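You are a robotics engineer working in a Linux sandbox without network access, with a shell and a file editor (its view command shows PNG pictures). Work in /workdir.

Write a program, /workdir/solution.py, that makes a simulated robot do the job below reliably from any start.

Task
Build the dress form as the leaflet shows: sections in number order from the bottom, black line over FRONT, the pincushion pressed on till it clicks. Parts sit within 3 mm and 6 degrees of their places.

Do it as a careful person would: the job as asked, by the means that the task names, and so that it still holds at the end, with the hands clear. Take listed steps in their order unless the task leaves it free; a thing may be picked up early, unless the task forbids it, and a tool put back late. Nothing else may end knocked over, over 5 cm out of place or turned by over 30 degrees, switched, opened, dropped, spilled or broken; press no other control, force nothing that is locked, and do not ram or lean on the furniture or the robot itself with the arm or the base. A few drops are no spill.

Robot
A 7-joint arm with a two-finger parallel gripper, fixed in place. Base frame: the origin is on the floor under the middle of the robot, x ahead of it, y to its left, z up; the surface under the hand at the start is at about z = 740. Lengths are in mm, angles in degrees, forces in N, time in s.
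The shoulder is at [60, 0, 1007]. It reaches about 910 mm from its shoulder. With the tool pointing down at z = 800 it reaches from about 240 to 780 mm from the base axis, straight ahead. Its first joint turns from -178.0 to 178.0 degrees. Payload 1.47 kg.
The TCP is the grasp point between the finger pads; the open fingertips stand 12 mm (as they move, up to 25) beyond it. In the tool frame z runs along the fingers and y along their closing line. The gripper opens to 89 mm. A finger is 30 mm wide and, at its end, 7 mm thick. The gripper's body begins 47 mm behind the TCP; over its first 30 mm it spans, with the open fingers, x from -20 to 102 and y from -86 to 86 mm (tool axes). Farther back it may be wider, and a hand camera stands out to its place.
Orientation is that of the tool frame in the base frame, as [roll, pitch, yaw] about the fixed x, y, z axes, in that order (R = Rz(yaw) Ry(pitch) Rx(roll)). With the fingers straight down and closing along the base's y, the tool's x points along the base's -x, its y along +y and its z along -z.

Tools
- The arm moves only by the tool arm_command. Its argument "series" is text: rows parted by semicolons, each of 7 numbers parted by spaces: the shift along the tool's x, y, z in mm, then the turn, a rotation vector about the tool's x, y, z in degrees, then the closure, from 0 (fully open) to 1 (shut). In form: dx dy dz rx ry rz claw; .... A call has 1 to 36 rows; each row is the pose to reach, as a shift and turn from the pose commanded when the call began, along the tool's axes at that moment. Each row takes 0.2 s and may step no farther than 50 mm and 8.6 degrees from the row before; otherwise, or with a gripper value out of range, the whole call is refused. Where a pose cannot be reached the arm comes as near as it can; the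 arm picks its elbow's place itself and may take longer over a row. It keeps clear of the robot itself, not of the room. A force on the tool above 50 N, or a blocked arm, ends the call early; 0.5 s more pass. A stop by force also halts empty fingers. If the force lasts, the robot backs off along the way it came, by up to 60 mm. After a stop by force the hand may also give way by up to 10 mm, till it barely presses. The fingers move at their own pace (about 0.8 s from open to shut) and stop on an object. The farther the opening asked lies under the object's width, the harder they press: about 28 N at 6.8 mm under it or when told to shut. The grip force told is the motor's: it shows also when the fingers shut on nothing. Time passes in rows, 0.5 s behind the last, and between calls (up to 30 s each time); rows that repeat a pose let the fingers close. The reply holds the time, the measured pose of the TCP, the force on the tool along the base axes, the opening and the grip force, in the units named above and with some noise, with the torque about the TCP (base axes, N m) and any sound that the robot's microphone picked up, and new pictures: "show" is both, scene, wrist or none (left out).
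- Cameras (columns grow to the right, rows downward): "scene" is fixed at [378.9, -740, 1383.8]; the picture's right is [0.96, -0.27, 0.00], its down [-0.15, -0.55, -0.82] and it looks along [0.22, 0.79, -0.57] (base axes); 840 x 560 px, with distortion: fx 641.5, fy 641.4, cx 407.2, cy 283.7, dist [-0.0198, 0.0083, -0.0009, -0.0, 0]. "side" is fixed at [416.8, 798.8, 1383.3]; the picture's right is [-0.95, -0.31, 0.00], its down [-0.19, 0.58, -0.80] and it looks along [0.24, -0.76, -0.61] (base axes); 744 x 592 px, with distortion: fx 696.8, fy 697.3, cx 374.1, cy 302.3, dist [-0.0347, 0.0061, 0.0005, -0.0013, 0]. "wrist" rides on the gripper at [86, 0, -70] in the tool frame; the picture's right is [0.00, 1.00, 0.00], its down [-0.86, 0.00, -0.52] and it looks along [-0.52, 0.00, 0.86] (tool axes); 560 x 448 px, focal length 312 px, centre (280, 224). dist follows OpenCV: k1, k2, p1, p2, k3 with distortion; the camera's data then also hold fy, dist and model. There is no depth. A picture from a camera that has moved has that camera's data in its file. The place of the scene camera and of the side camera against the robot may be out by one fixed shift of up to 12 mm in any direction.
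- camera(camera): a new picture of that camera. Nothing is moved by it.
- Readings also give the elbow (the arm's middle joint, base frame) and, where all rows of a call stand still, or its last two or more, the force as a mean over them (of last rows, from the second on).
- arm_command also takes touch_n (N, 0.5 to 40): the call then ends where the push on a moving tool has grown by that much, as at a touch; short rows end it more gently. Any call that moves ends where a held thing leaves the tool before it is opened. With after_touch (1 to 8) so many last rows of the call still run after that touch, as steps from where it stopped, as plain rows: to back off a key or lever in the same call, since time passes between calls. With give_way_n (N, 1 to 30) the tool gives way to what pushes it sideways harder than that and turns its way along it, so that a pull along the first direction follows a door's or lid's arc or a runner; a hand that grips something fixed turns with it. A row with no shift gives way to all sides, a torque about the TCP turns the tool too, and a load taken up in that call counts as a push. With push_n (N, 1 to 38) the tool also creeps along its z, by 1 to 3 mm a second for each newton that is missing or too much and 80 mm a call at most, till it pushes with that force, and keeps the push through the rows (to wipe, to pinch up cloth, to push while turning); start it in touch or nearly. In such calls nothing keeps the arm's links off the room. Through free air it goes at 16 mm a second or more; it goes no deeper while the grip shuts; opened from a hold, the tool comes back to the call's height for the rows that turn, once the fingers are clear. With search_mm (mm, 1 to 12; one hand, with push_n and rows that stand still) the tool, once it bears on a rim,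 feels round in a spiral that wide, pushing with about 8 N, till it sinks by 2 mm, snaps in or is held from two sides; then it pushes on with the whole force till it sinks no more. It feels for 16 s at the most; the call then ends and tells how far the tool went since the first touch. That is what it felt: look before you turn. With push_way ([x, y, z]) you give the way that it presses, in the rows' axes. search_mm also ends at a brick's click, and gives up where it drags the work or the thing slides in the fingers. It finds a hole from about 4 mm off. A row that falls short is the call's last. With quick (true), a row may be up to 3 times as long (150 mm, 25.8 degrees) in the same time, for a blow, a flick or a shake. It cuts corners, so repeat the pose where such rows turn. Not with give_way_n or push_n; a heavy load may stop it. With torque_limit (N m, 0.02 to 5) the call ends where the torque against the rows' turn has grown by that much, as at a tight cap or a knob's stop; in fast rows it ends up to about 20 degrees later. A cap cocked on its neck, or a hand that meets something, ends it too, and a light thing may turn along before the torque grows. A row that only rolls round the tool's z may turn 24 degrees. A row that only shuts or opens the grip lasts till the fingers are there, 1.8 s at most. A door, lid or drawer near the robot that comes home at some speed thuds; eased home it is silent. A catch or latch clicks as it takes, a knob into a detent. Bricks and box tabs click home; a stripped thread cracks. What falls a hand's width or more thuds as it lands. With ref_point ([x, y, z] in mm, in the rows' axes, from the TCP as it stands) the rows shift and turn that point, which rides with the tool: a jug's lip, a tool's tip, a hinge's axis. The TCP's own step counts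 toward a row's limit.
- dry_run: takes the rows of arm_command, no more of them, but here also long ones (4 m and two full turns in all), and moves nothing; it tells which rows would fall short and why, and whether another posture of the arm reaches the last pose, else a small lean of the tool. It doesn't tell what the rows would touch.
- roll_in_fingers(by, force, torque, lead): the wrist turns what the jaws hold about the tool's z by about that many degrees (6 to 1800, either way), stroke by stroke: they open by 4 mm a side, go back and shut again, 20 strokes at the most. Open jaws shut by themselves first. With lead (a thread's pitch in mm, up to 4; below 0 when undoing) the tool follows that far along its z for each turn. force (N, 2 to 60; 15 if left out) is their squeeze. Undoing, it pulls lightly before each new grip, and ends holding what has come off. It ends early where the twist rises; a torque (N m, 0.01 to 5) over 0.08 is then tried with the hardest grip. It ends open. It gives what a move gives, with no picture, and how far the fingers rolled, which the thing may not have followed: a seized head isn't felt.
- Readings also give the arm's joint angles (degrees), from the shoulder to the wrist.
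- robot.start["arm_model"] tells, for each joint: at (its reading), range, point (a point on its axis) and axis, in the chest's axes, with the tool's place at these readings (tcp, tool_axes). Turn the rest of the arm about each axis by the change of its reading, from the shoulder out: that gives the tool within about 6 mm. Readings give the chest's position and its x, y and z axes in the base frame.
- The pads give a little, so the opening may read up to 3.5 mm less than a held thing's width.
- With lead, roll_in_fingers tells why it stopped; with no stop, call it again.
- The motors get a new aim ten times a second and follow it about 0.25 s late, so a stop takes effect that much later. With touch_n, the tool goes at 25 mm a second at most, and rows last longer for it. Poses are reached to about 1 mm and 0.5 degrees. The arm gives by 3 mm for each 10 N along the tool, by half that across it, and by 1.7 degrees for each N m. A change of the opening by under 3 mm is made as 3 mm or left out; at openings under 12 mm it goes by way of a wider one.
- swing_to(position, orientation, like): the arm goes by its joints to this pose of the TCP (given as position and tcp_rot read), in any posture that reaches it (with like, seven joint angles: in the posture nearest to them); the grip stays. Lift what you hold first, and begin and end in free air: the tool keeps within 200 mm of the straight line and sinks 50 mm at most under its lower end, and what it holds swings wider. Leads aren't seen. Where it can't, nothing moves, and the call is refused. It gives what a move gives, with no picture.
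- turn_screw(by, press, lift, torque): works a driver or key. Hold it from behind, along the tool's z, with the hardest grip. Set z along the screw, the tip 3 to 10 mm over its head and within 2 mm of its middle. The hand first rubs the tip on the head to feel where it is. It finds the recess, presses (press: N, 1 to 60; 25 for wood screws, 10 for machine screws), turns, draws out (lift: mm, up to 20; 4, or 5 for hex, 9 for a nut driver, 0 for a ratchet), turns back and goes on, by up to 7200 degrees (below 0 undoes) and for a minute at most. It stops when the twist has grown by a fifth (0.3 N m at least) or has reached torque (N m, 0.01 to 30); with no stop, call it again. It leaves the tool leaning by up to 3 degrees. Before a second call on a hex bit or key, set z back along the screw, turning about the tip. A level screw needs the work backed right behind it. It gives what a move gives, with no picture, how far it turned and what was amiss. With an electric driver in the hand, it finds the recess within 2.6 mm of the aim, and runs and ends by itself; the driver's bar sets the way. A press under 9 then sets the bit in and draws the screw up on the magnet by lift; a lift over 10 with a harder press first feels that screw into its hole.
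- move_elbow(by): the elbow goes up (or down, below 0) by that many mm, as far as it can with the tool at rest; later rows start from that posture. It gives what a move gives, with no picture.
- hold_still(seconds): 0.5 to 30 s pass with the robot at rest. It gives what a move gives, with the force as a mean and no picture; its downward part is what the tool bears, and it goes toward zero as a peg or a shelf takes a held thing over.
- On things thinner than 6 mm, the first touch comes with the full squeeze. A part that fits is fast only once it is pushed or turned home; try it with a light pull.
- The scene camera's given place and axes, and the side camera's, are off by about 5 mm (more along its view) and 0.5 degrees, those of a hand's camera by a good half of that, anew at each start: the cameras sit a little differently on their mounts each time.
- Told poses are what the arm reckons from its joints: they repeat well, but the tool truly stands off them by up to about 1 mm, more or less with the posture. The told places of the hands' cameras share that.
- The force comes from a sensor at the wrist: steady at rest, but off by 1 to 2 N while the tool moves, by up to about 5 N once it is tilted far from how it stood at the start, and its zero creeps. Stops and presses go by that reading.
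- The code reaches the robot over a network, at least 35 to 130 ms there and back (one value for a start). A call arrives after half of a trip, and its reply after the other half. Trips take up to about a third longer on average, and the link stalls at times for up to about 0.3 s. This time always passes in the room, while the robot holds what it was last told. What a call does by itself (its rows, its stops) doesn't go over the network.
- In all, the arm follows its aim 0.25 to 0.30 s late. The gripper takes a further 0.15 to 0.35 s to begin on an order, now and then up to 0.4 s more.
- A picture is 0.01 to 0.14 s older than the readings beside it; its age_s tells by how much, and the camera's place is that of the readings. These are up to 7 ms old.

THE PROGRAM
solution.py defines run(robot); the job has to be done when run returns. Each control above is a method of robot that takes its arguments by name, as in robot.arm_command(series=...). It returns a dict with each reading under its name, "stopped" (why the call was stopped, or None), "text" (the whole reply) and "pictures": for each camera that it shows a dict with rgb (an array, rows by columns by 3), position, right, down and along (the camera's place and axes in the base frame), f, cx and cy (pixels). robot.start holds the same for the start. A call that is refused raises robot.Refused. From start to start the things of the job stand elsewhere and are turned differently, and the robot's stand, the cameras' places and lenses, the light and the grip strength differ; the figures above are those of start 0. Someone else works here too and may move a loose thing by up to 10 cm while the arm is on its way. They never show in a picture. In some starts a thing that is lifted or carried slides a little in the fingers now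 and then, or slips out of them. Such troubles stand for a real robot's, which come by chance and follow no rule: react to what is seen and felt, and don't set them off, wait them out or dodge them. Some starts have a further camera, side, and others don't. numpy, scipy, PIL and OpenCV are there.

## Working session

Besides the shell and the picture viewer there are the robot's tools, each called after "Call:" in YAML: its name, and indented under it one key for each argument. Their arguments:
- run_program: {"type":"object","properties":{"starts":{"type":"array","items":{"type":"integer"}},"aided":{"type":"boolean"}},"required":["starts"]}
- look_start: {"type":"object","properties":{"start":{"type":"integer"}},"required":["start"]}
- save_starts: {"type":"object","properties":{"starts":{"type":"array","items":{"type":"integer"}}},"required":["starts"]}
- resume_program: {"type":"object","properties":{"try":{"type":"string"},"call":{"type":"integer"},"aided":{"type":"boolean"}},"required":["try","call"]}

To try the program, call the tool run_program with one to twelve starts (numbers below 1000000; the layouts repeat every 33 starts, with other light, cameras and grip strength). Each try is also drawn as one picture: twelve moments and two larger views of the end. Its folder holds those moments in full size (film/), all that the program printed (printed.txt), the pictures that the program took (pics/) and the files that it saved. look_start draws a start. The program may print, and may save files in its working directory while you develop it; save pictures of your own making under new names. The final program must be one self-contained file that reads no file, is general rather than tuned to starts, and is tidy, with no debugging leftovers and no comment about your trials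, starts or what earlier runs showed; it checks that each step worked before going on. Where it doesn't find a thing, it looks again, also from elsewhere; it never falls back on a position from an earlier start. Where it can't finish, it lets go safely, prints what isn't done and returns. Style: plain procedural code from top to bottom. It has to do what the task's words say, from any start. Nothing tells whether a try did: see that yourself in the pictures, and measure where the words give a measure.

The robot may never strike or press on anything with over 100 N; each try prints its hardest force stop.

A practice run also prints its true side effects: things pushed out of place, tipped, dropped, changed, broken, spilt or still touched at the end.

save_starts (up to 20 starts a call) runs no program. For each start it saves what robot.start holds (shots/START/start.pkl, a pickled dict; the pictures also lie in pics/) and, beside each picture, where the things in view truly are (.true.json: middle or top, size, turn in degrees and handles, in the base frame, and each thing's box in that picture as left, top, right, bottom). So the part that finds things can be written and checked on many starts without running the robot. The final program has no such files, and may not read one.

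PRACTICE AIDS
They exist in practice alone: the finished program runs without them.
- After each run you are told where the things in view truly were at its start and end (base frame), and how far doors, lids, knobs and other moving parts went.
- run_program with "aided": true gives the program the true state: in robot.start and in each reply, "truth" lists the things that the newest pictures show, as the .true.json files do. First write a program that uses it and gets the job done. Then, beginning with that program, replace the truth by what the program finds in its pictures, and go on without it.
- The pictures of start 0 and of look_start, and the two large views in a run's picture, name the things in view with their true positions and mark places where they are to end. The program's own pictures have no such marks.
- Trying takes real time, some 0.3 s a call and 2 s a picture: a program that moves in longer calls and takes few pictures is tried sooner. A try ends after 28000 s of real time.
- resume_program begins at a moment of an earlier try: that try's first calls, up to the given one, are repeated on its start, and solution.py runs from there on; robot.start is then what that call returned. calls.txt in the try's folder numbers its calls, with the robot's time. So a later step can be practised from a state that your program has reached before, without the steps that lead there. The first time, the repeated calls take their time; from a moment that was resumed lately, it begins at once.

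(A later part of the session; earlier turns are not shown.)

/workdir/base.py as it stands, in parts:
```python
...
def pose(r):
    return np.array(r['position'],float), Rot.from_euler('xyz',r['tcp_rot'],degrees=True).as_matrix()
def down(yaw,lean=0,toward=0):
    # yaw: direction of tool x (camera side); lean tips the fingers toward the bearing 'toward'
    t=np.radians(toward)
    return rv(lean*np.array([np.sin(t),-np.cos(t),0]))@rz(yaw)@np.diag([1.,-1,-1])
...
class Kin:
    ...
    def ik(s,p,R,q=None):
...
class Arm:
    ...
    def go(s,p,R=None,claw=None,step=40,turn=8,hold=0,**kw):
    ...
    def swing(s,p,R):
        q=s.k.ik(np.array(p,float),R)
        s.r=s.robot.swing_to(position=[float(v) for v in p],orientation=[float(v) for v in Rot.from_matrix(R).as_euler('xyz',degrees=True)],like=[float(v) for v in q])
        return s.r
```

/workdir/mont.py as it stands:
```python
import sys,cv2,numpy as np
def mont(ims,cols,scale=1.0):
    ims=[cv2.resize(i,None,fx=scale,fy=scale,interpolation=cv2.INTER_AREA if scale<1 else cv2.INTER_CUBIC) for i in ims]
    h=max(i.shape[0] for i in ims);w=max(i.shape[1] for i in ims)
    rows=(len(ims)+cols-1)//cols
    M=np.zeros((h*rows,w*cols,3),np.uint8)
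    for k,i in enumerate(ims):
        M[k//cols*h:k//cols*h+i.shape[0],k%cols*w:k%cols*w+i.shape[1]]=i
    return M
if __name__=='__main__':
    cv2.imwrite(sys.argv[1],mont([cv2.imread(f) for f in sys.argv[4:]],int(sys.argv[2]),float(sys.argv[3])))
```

```bash
cd /workdir; cat > crops.py <<'E'
import pickle,sys,cv2,numpy as np
from mont import mont
log,T=pickle.load(open(sys.argv[1],'rb'))
def proj(c,X):
    d=np.asarray(X)-c['position']; z=d@c['along']; return np.stack([c['cx']+c['f']*(d@c['right'])/z,c['cy']+c['f']*(d@c['down'])/z],-1),z
ims=[]
for n in sys.argv[2:]:
    t=[v for k,v in T.items() if n in k][0]; k=0
    L=[]
    for tag,p,r,c in log:
        uv,z=proj(c,t['centre'])
        if z>0 and 60<uv[0]<500 and 60<uv[1]<300: L.append((z,uv,c))
    L.sort(key=lambda x:x[0])
    for z,uv,c in L[:4]:
        h=max(t['size'])*0.62*c['f']/z
        s=240/h
        im=cv2.warpAffine(c['rgb'],np.array([[-s,0,240+s*uv[0]],[0,-s,240+s*uv[1]]]),(480,480),flags=cv2.INTER_CUBIC)
        ims.append((255*(im[...,::-1]/255.)**0.7).astype(np.uint8))
cv2.imwrite('v/a.png',mont(ims,4))
E
python3 crops.py runs/004_start1/log.pkl foot post plate 'form neck'; cp v/a.png v/b.png;  python3 crops.py runs/004_start1/log.pkl ring pincush shoulder bust
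```

```text
(no output)
```

View /workdir/v/b.png

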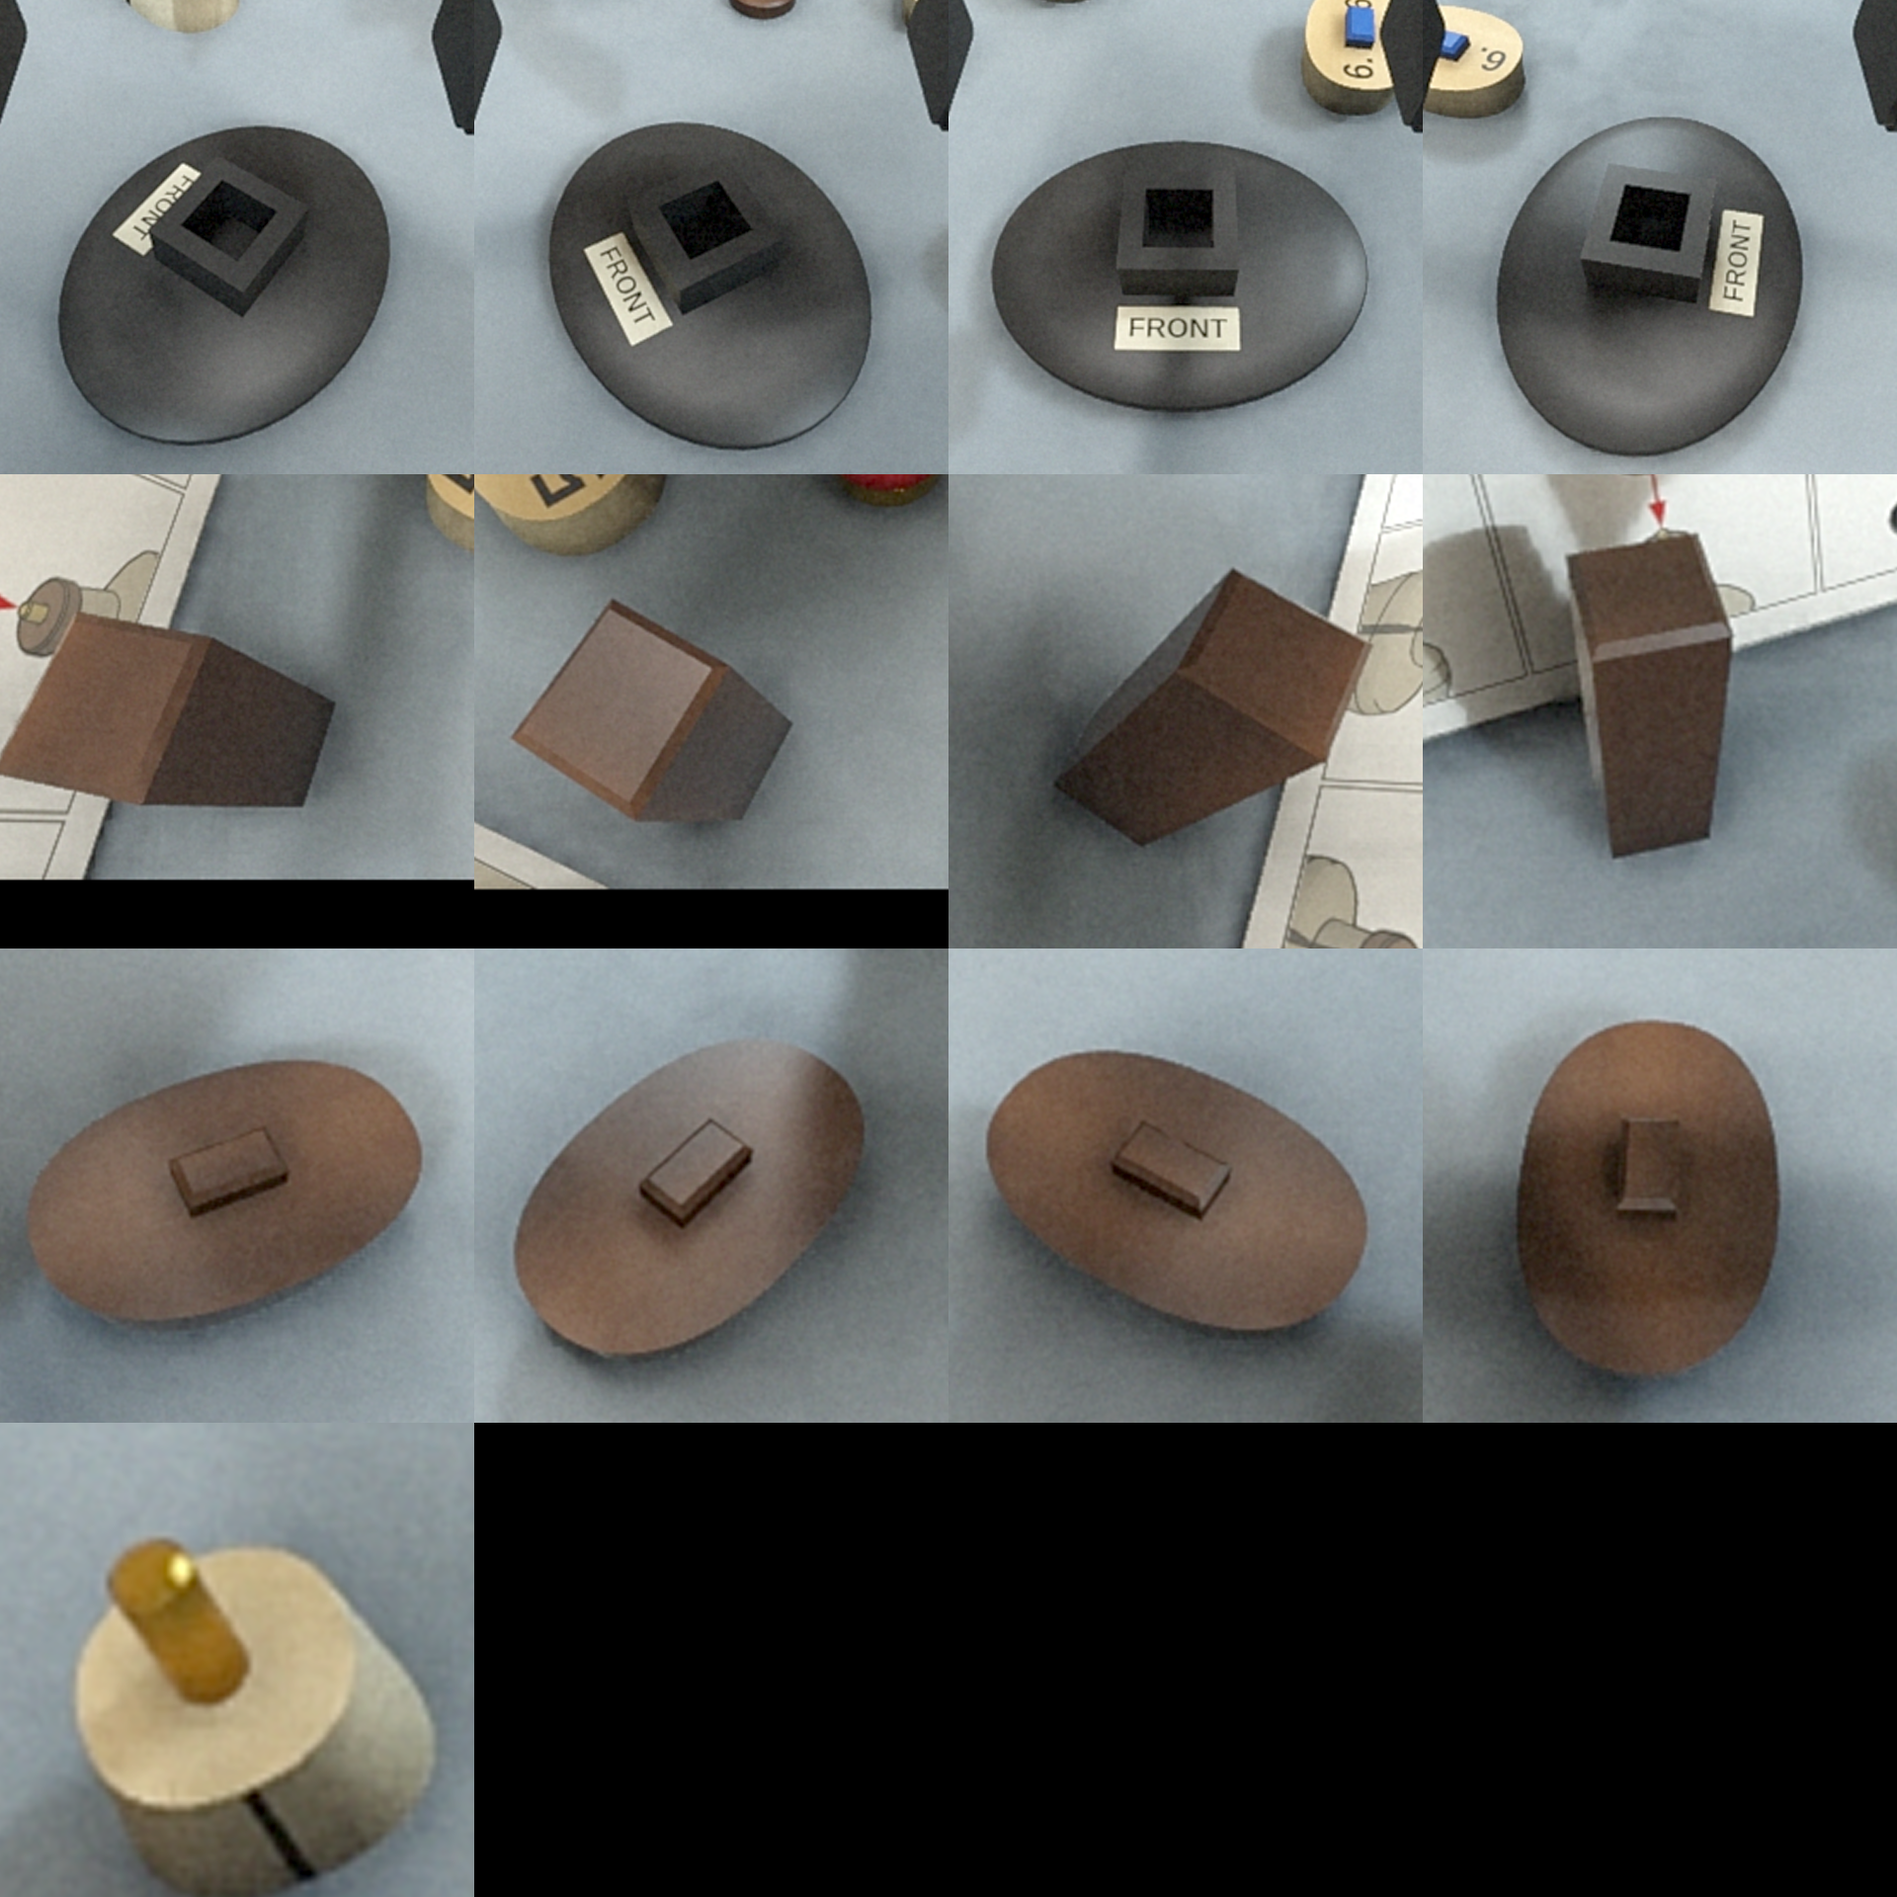

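View /workdir/v/a.png

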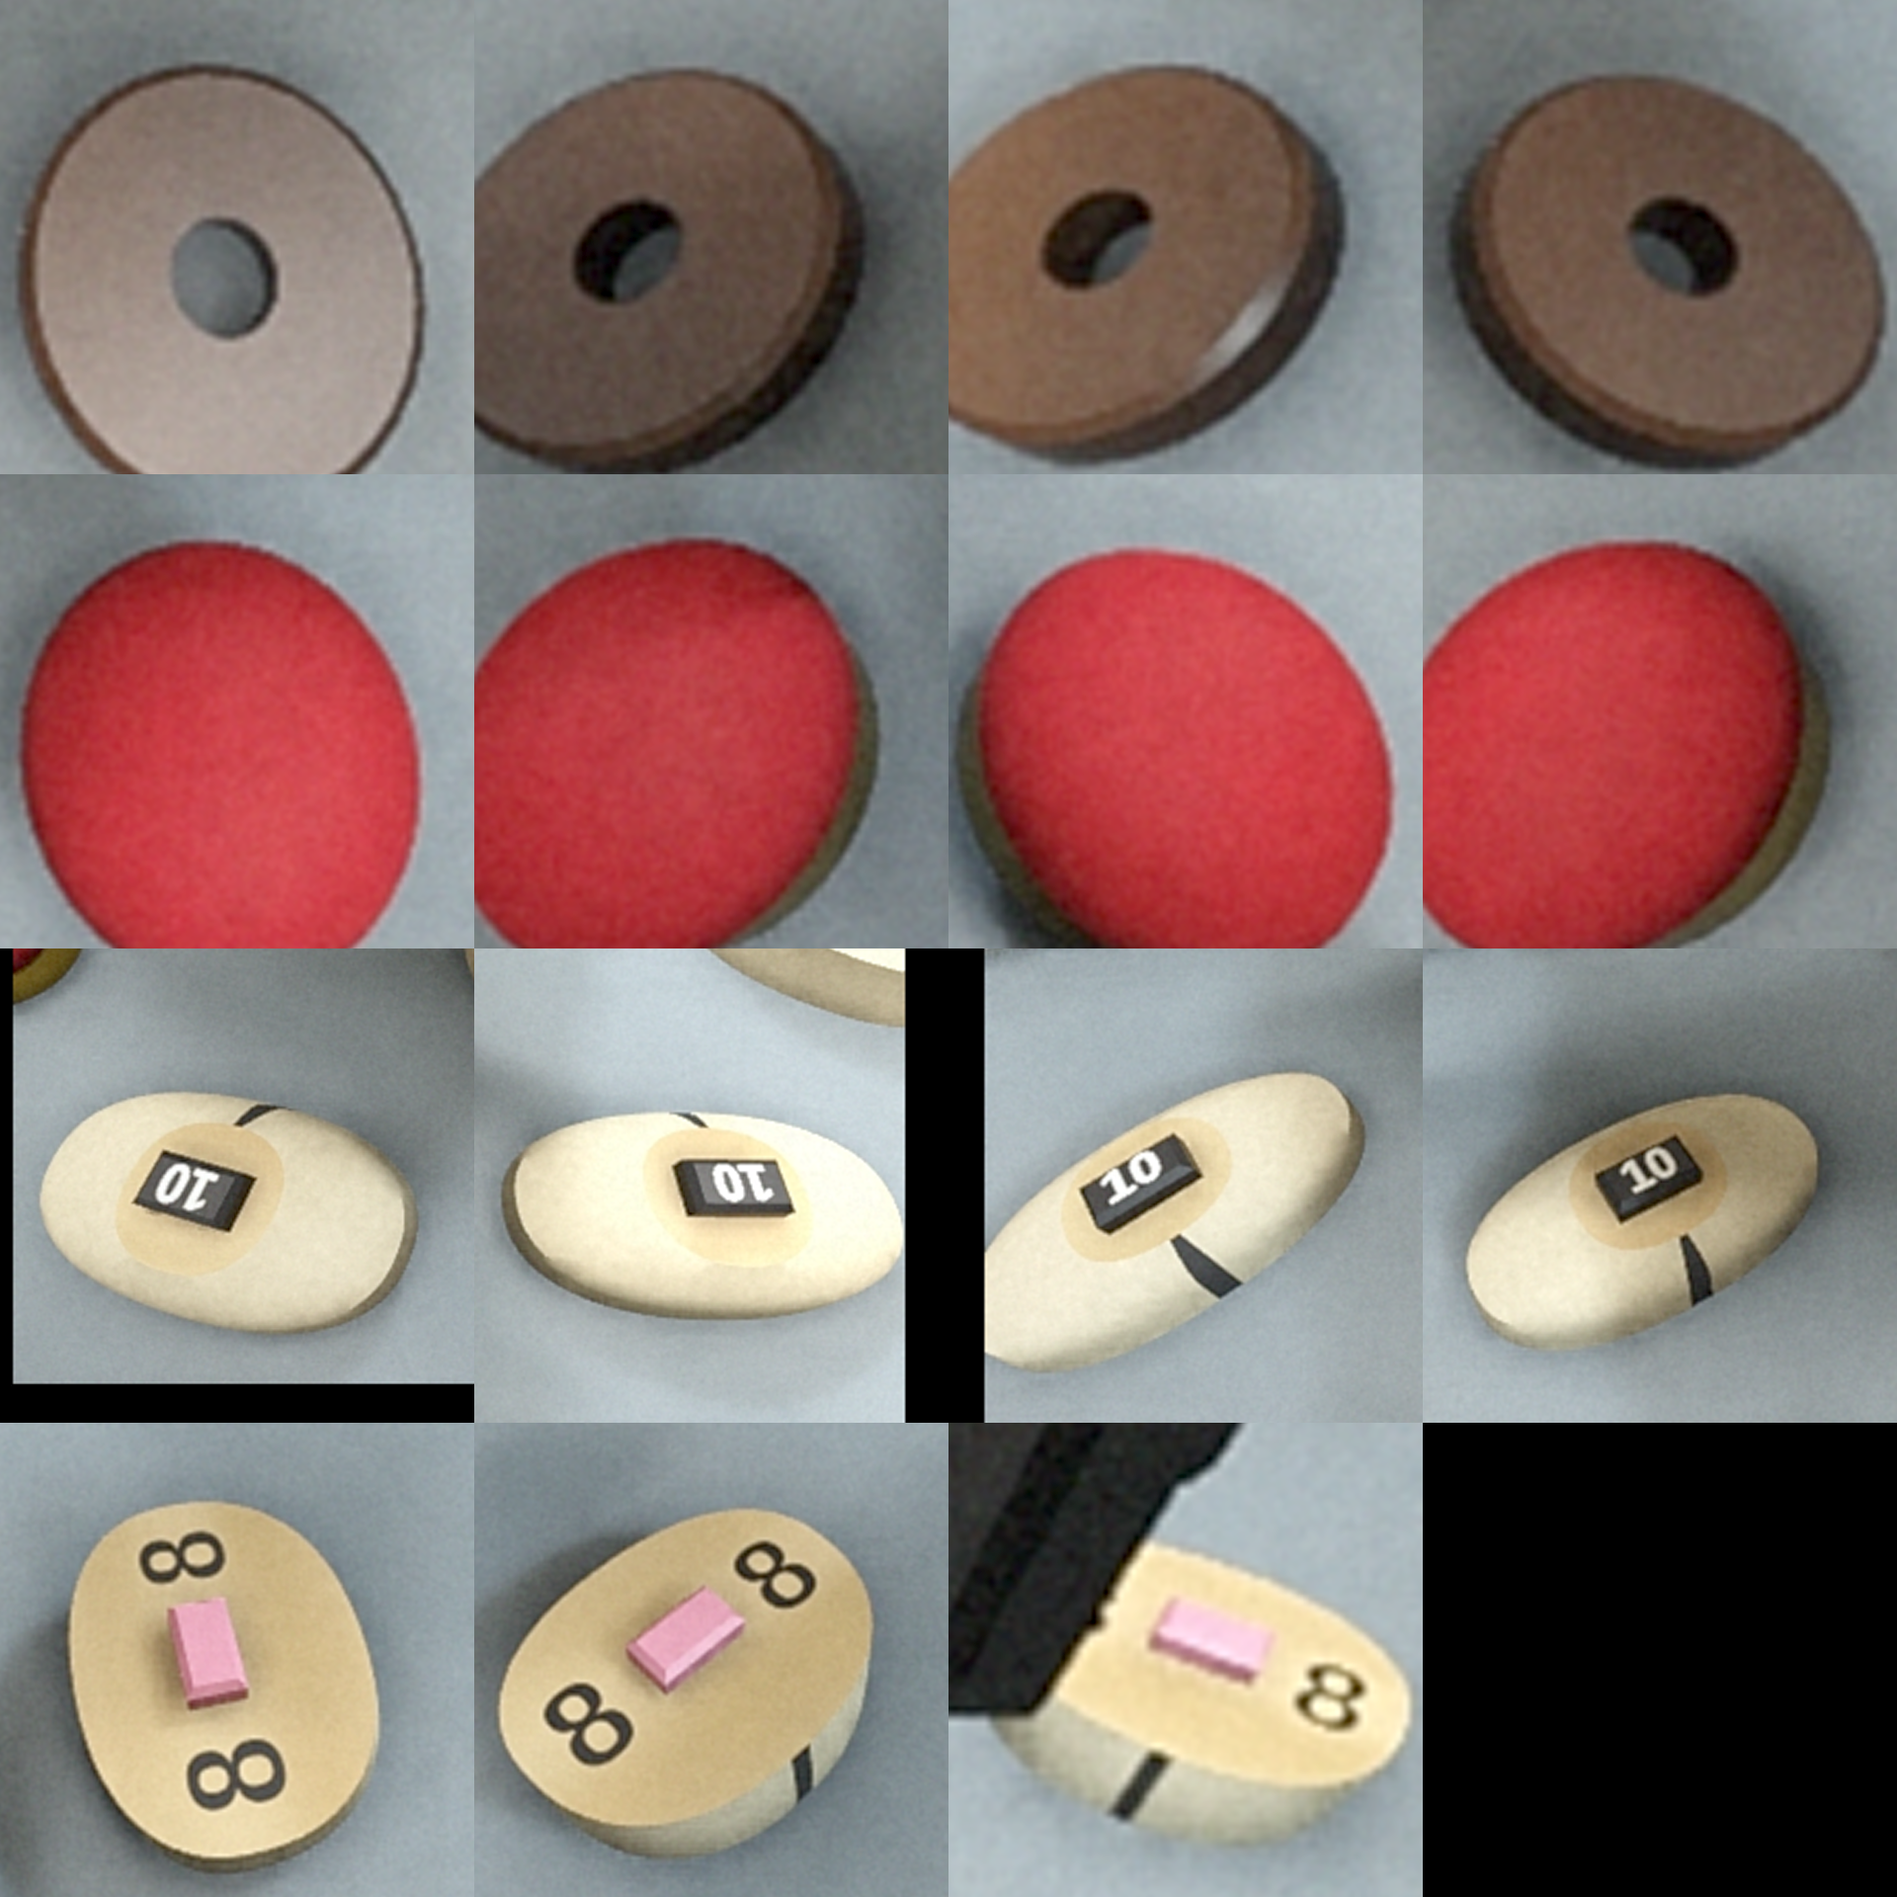

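```bash
cd /workdir; cat > ex3.py <<'E'
def run(robot):
    a=Arm(robot)
    T={t['name']:t for t in robot.start['truth']}
    log=[]
    def shot(tag):
        r=robot.camera(camera='wrist'); log.append((tag,a.r['position'],a.r['tcp_rot'],r['pictures']['wrist']))
    def rep(tag,p,R):
        p1,R1=pose(a.r); print(tag,a.r['t'],np.round(p1-p,1),a.r['joint angles'])
    a.swing([500,0,1000.],down(0))
    for n,t in T.items():
        c=np.array(t['centre']); b=np.degrees(np.arctan2(c[1],c[0]-60)); r=np.hypot(c[0]-60,c[1])
        for k,(dy,lean) in enumerate(((-160,22),(-115,0),(-70,22),(-25,0),(20,22),(65,0),(110,22),(155,0))):
            yaw=b+dy
            R=down(yaw,lean,yaw+180)
            v=R@np.array([-0.52,0,0.86]); cam=c-v*150
            p=cam-R@np.array([86,0,-70.])
            if n in('form post','iron form foot') or np.hypot(*(p[:2]-T['form post']['centre'][:2]))<130:
                up=max(0,855-min(p[2],cam[2])); p=p-v*up/-v[2]
            q=a.k.ik(p,R)
            if q is None or q[3]<40 or (lean and cam[0]>790): continue
            try:
                if k==0 or abs(q[6]-a.r['joint angles'][6])>150:
                    p0,R0=pose(a.r); a.go(p0+[-30,0,90]); a.swing(p+[-30,0,90],R)
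                a.swing(p,R); a.r=robot.hold_still(seconds=0.5)
            except robot.Refused as e:
                print('refused',e); continue
            rep(n+' %d'%lean,p,R); shot(n)
    pickle.dump((log,T),open('log.pkl','wb'))
E
cat base.py ex3.py > solution.py
```

```text
(no output)
```

Call:
run_program:
  starts: [16]
  aided: true

```text
start 16: the program ran to its end; ended at 455 s after 359 calls; force stops 0; side effects: none; picture: runs/005_start16/film.png
truly, at the start (base frame, mm): iron form foot middle [540.0, -20.0, 755.0], turned -90.0 degrees; form post middle [530.0, 122.0, 774.0], turned 9.0 degrees; form plate middle [361.0, 131.0, 753.0], turned 19.0 degrees; seat section middle [614.0, -147.0, 751.0], turned -85.0 degrees; hip section middle [622.0, 262.0, 751.0], turned -93.0 degrees; haunch section middle [433.0, -317.0, 751.0], turned -3.0 degrees; belly section middle [608.0, 96.0, 751.0], turned -90.0 degrees; waist section middle [720.0, -149.0, 751.0], turned -86.0 degrees; midriff section middle [443.0, -138.0, 751.0], turned -47.0 degrees; rib section middle [728.0, 265.0, 751.0], turned 32.0 degrees; bust section middle [715.0, -291.0, 751.0], turned -76.0 degrees; chest section middle [496.0, 213.0, 751.0], turned 80.0 degrees; shoulder section middle [724.0, 150.0, 751.0], turned -86.0 degrees; form neck middle [676.0, -395.0, 759.0], turned 23.0 degrees; neck ring middle [433.0, -13.0, 744.0], turned -15.0 degrees; red pincushion middle [632.0, -51.0, 754.0], turned -168.0 degrees
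truly, at the end (base frame, mm): iron form foot middle [540.0, -20.0, 755.0], turned -90.0 degrees; form post middle [530.0, 122.0, 774.0], turned 9.0 degrees; form plate middle [352.0, 57.0, 753.0], turned 16.0 degrees; seat section middle [614.0, -147.0, 751.0], turned -85.0 degrees; hip section middle [622.0, 262.0, 751.0], turned -93.0 degrees; haunch section middle [433.0, -317.0, 751.0], turned -3.0 degrees; belly section middle [608.0, 96.0, 751.0], turned -90.0 degrees; waist section middle [720.0, -149.0, 751.0], turned -86.0 degrees; midriff section middle [443.0, -138.0, 751.0], turned -47.0 degrees; rib section middle [728.0, 265.0, 751.0], turned 32.0 degrees; bust section middle [715.0, -291.0, 751.0], turned -76.0 degrees; chest section middle [496.0, 213.0, 751.0], turned 80.0 degrees; shoulder section middle [724.0, 150.0, 751.0], turned -86.0 degrees; form neck middle [676.0, -395.0, 759.0], turned 23.0 degrees; neck ring middle [433.0, -13.0, 744.0], turned -15.0 degrees; red pincushion middle [632.0, -51.0, 754.0], turned -168.0 degrees
10.0, 2.2, 124.5, -0.8, 45.5, 113.5]
chest section 22 329.4 [ 0.2 -0.2  0.2] [10.2, 25.3, 0.7, 101.9, 18.9, 67.0, 45.2]
chest section 0 332.6 [-0.  -0.8  0. ] [25.1, 14.1, 0.0, 118.9, -0.1, 46.9, 24.2]
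chest section 22 335.5 [ 0.  -0.8  0.1] [30.2, 41.2, 1.2, 74.9, -6.2, 85.0, -13.0]
chest section 0 338.6 [ 0.5 -0.5 -0.4] [27.1, 12.7, 1.0, 120.9, -0.3, 46.3, -62.8]
chest section 22 341.2 [ 0.3 -1.1 -0.4] [37.3, 8.2, 5.7, 128.5, -32.1, 46.8, -69.9]
chest section 0 345.7 [-0.3  0.   0. ] [25.5, 8.4, 1.6, 126.6, -0.4, 45.0, -153.6]
shoulder section 22 355.8 [0.3 0.  0.2] [11.1, 37.2, 0.3, 98.9, 18.4, 24.5, 143.0]
shoulder section 0 358.6 [-0.1 -0.1  0.1] [13.0, 53.5, 0.5, 62.8, -0.5, 63.8, 115.8]
shoulder section 0 362.4 [ 0.2 -0.2  0. ] [13.0, 50.6, 0.1, 68.0, -0.1, 61.4, 25.5]
shoulder section 0 366.2 [-0.2  0.   0.2] [11.4, 51.6, 1.2, 66.1, -1.0, 62.3, -65.2]
shoulder section 22 368.7 [-0.5  0.  -0. ] [19.4, 47.3, 0.5, 76.8, -27.2, 53.9, -87.1]
shoulder section 0 372.1 [-0.   0.2 -0.2] [11.5, 54.6, 1.8, 60.9, -1.7, 64.5, -154.5]
form neck 22 382.4 [-0.1 -0.3 -0.2] [-33.7, 45.6, -1.0, 83.0, 16.4, 32.0, 145.9]
form neck 22 391.6 [0.1 0.5 0.5] [-25.4, 60.5, -0.3, 52.4, -23.7, 63.9, -92.9]
neck ring 22 402.7 [ 0.2  0.1 -0.3] [4.6, -6.1, -0.3, 161.9, 62.1, 5.9, 105.3]
neck ring 0 406.0 [0.3 0.1 0.2] [-2.3, 0.3, 1.4, 147.8, 0.4, 31.9, 115.7]
neck ring 22 409.5 [ 0.8  0.2 -0.2] [-12.3, 8.1, -0.6, 137.1, 25.1, 49.2, 40.4]
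neck ring 0 412.0 [-0.4 -0.   0.2] [-5.5, -1.6, 4.1, 150.0, -0.1, 31.6, 25.8]
neck ring 22 414.7 [-0.1 -0.  -0.2] [1.1, 15.6, 0.8, 125.3, -7.1, 60.6, -11.3]
neck ring 0 417.8 [0.1 0.3 0. ] [-5.9, -0.8, 2.9, 149.1, -0.2, 31.8, -65.6]
neck ring 22 420.6 [-0.2  0.4 -0. ] [-0.8, -0.7, 8.7, 150.7, -42.2, 33.3, -63.6]
neck ring 0 424.4 [ 0.2 -0.3 -0.1] [-5.9, 0.9, 3.4, 147.1, -0.3, 31.9, -155.1]
red pincushion 22 434.8 [-0.  -0.  -0.1] [-6.5, 20.9, 1.3, 125.1, 28.3, 14.9, 133.4]
red pincushion 0 437.4 [ 0.2 -0.2 -0.3] [-4.2, 30.9, -0.2, 101.2, -0.1, 47.8, 115.9]
red pincushion 22 440.7 [-0.1 -0.1 -0.1] [-13.4, 39.0, -0.1, 87.9, 21.4, 65.4, 50.5]
red pincushion 0 443.2 [0.3 0.3 0.5] [-4.8, 29.2, 0.1, 103.8, -0.3, 47.2, 25.6]
red pincushion 22 446.2 [ 0.1 -0.1 -0. ] [-2.3, 52.1, 0.5, 63.5, -6.7, 85.8, -15.4]
red pincushion 0 449.2 [-0.1 -0.1  0.3] [-6.6, 29.5, 0.9, 103.3, -0.5, 47.0, -65.1]
red pincushion 22 451.8 [ 0.1 -0.3  0.4] [2.4, 28.0, 0.0, 108.5, -32.5, 43.1, -78.5]
red pincushion 0 455.3 [0.1 0.3 0.2] [-6.7, 31.7, 1.5, 99.8, -0.9, 48.8, -154.9]
```

```bash
cd /workdir; sed -i 's/for z,uv,c in L\[:4\]:/L=[l for l,e in zip(L,L)]\n    L=[(proj(c,t["centre"])[1],proj(c,t["centre"])[0],c) for tag,p,r,c in log if n in tag and abs(c["along"][2])<0.7]\n    for z,uv,c in (L*4)[:3]:/; s/mont(ims,4)/mont(ims,6,0.65)/' crops.py; python3 crops.py runs/005_start16/log.pkl foot plate seat 'hip' belly waist rib bust chest shoulder 'form neck' pincush
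```

```text
(no output)
```

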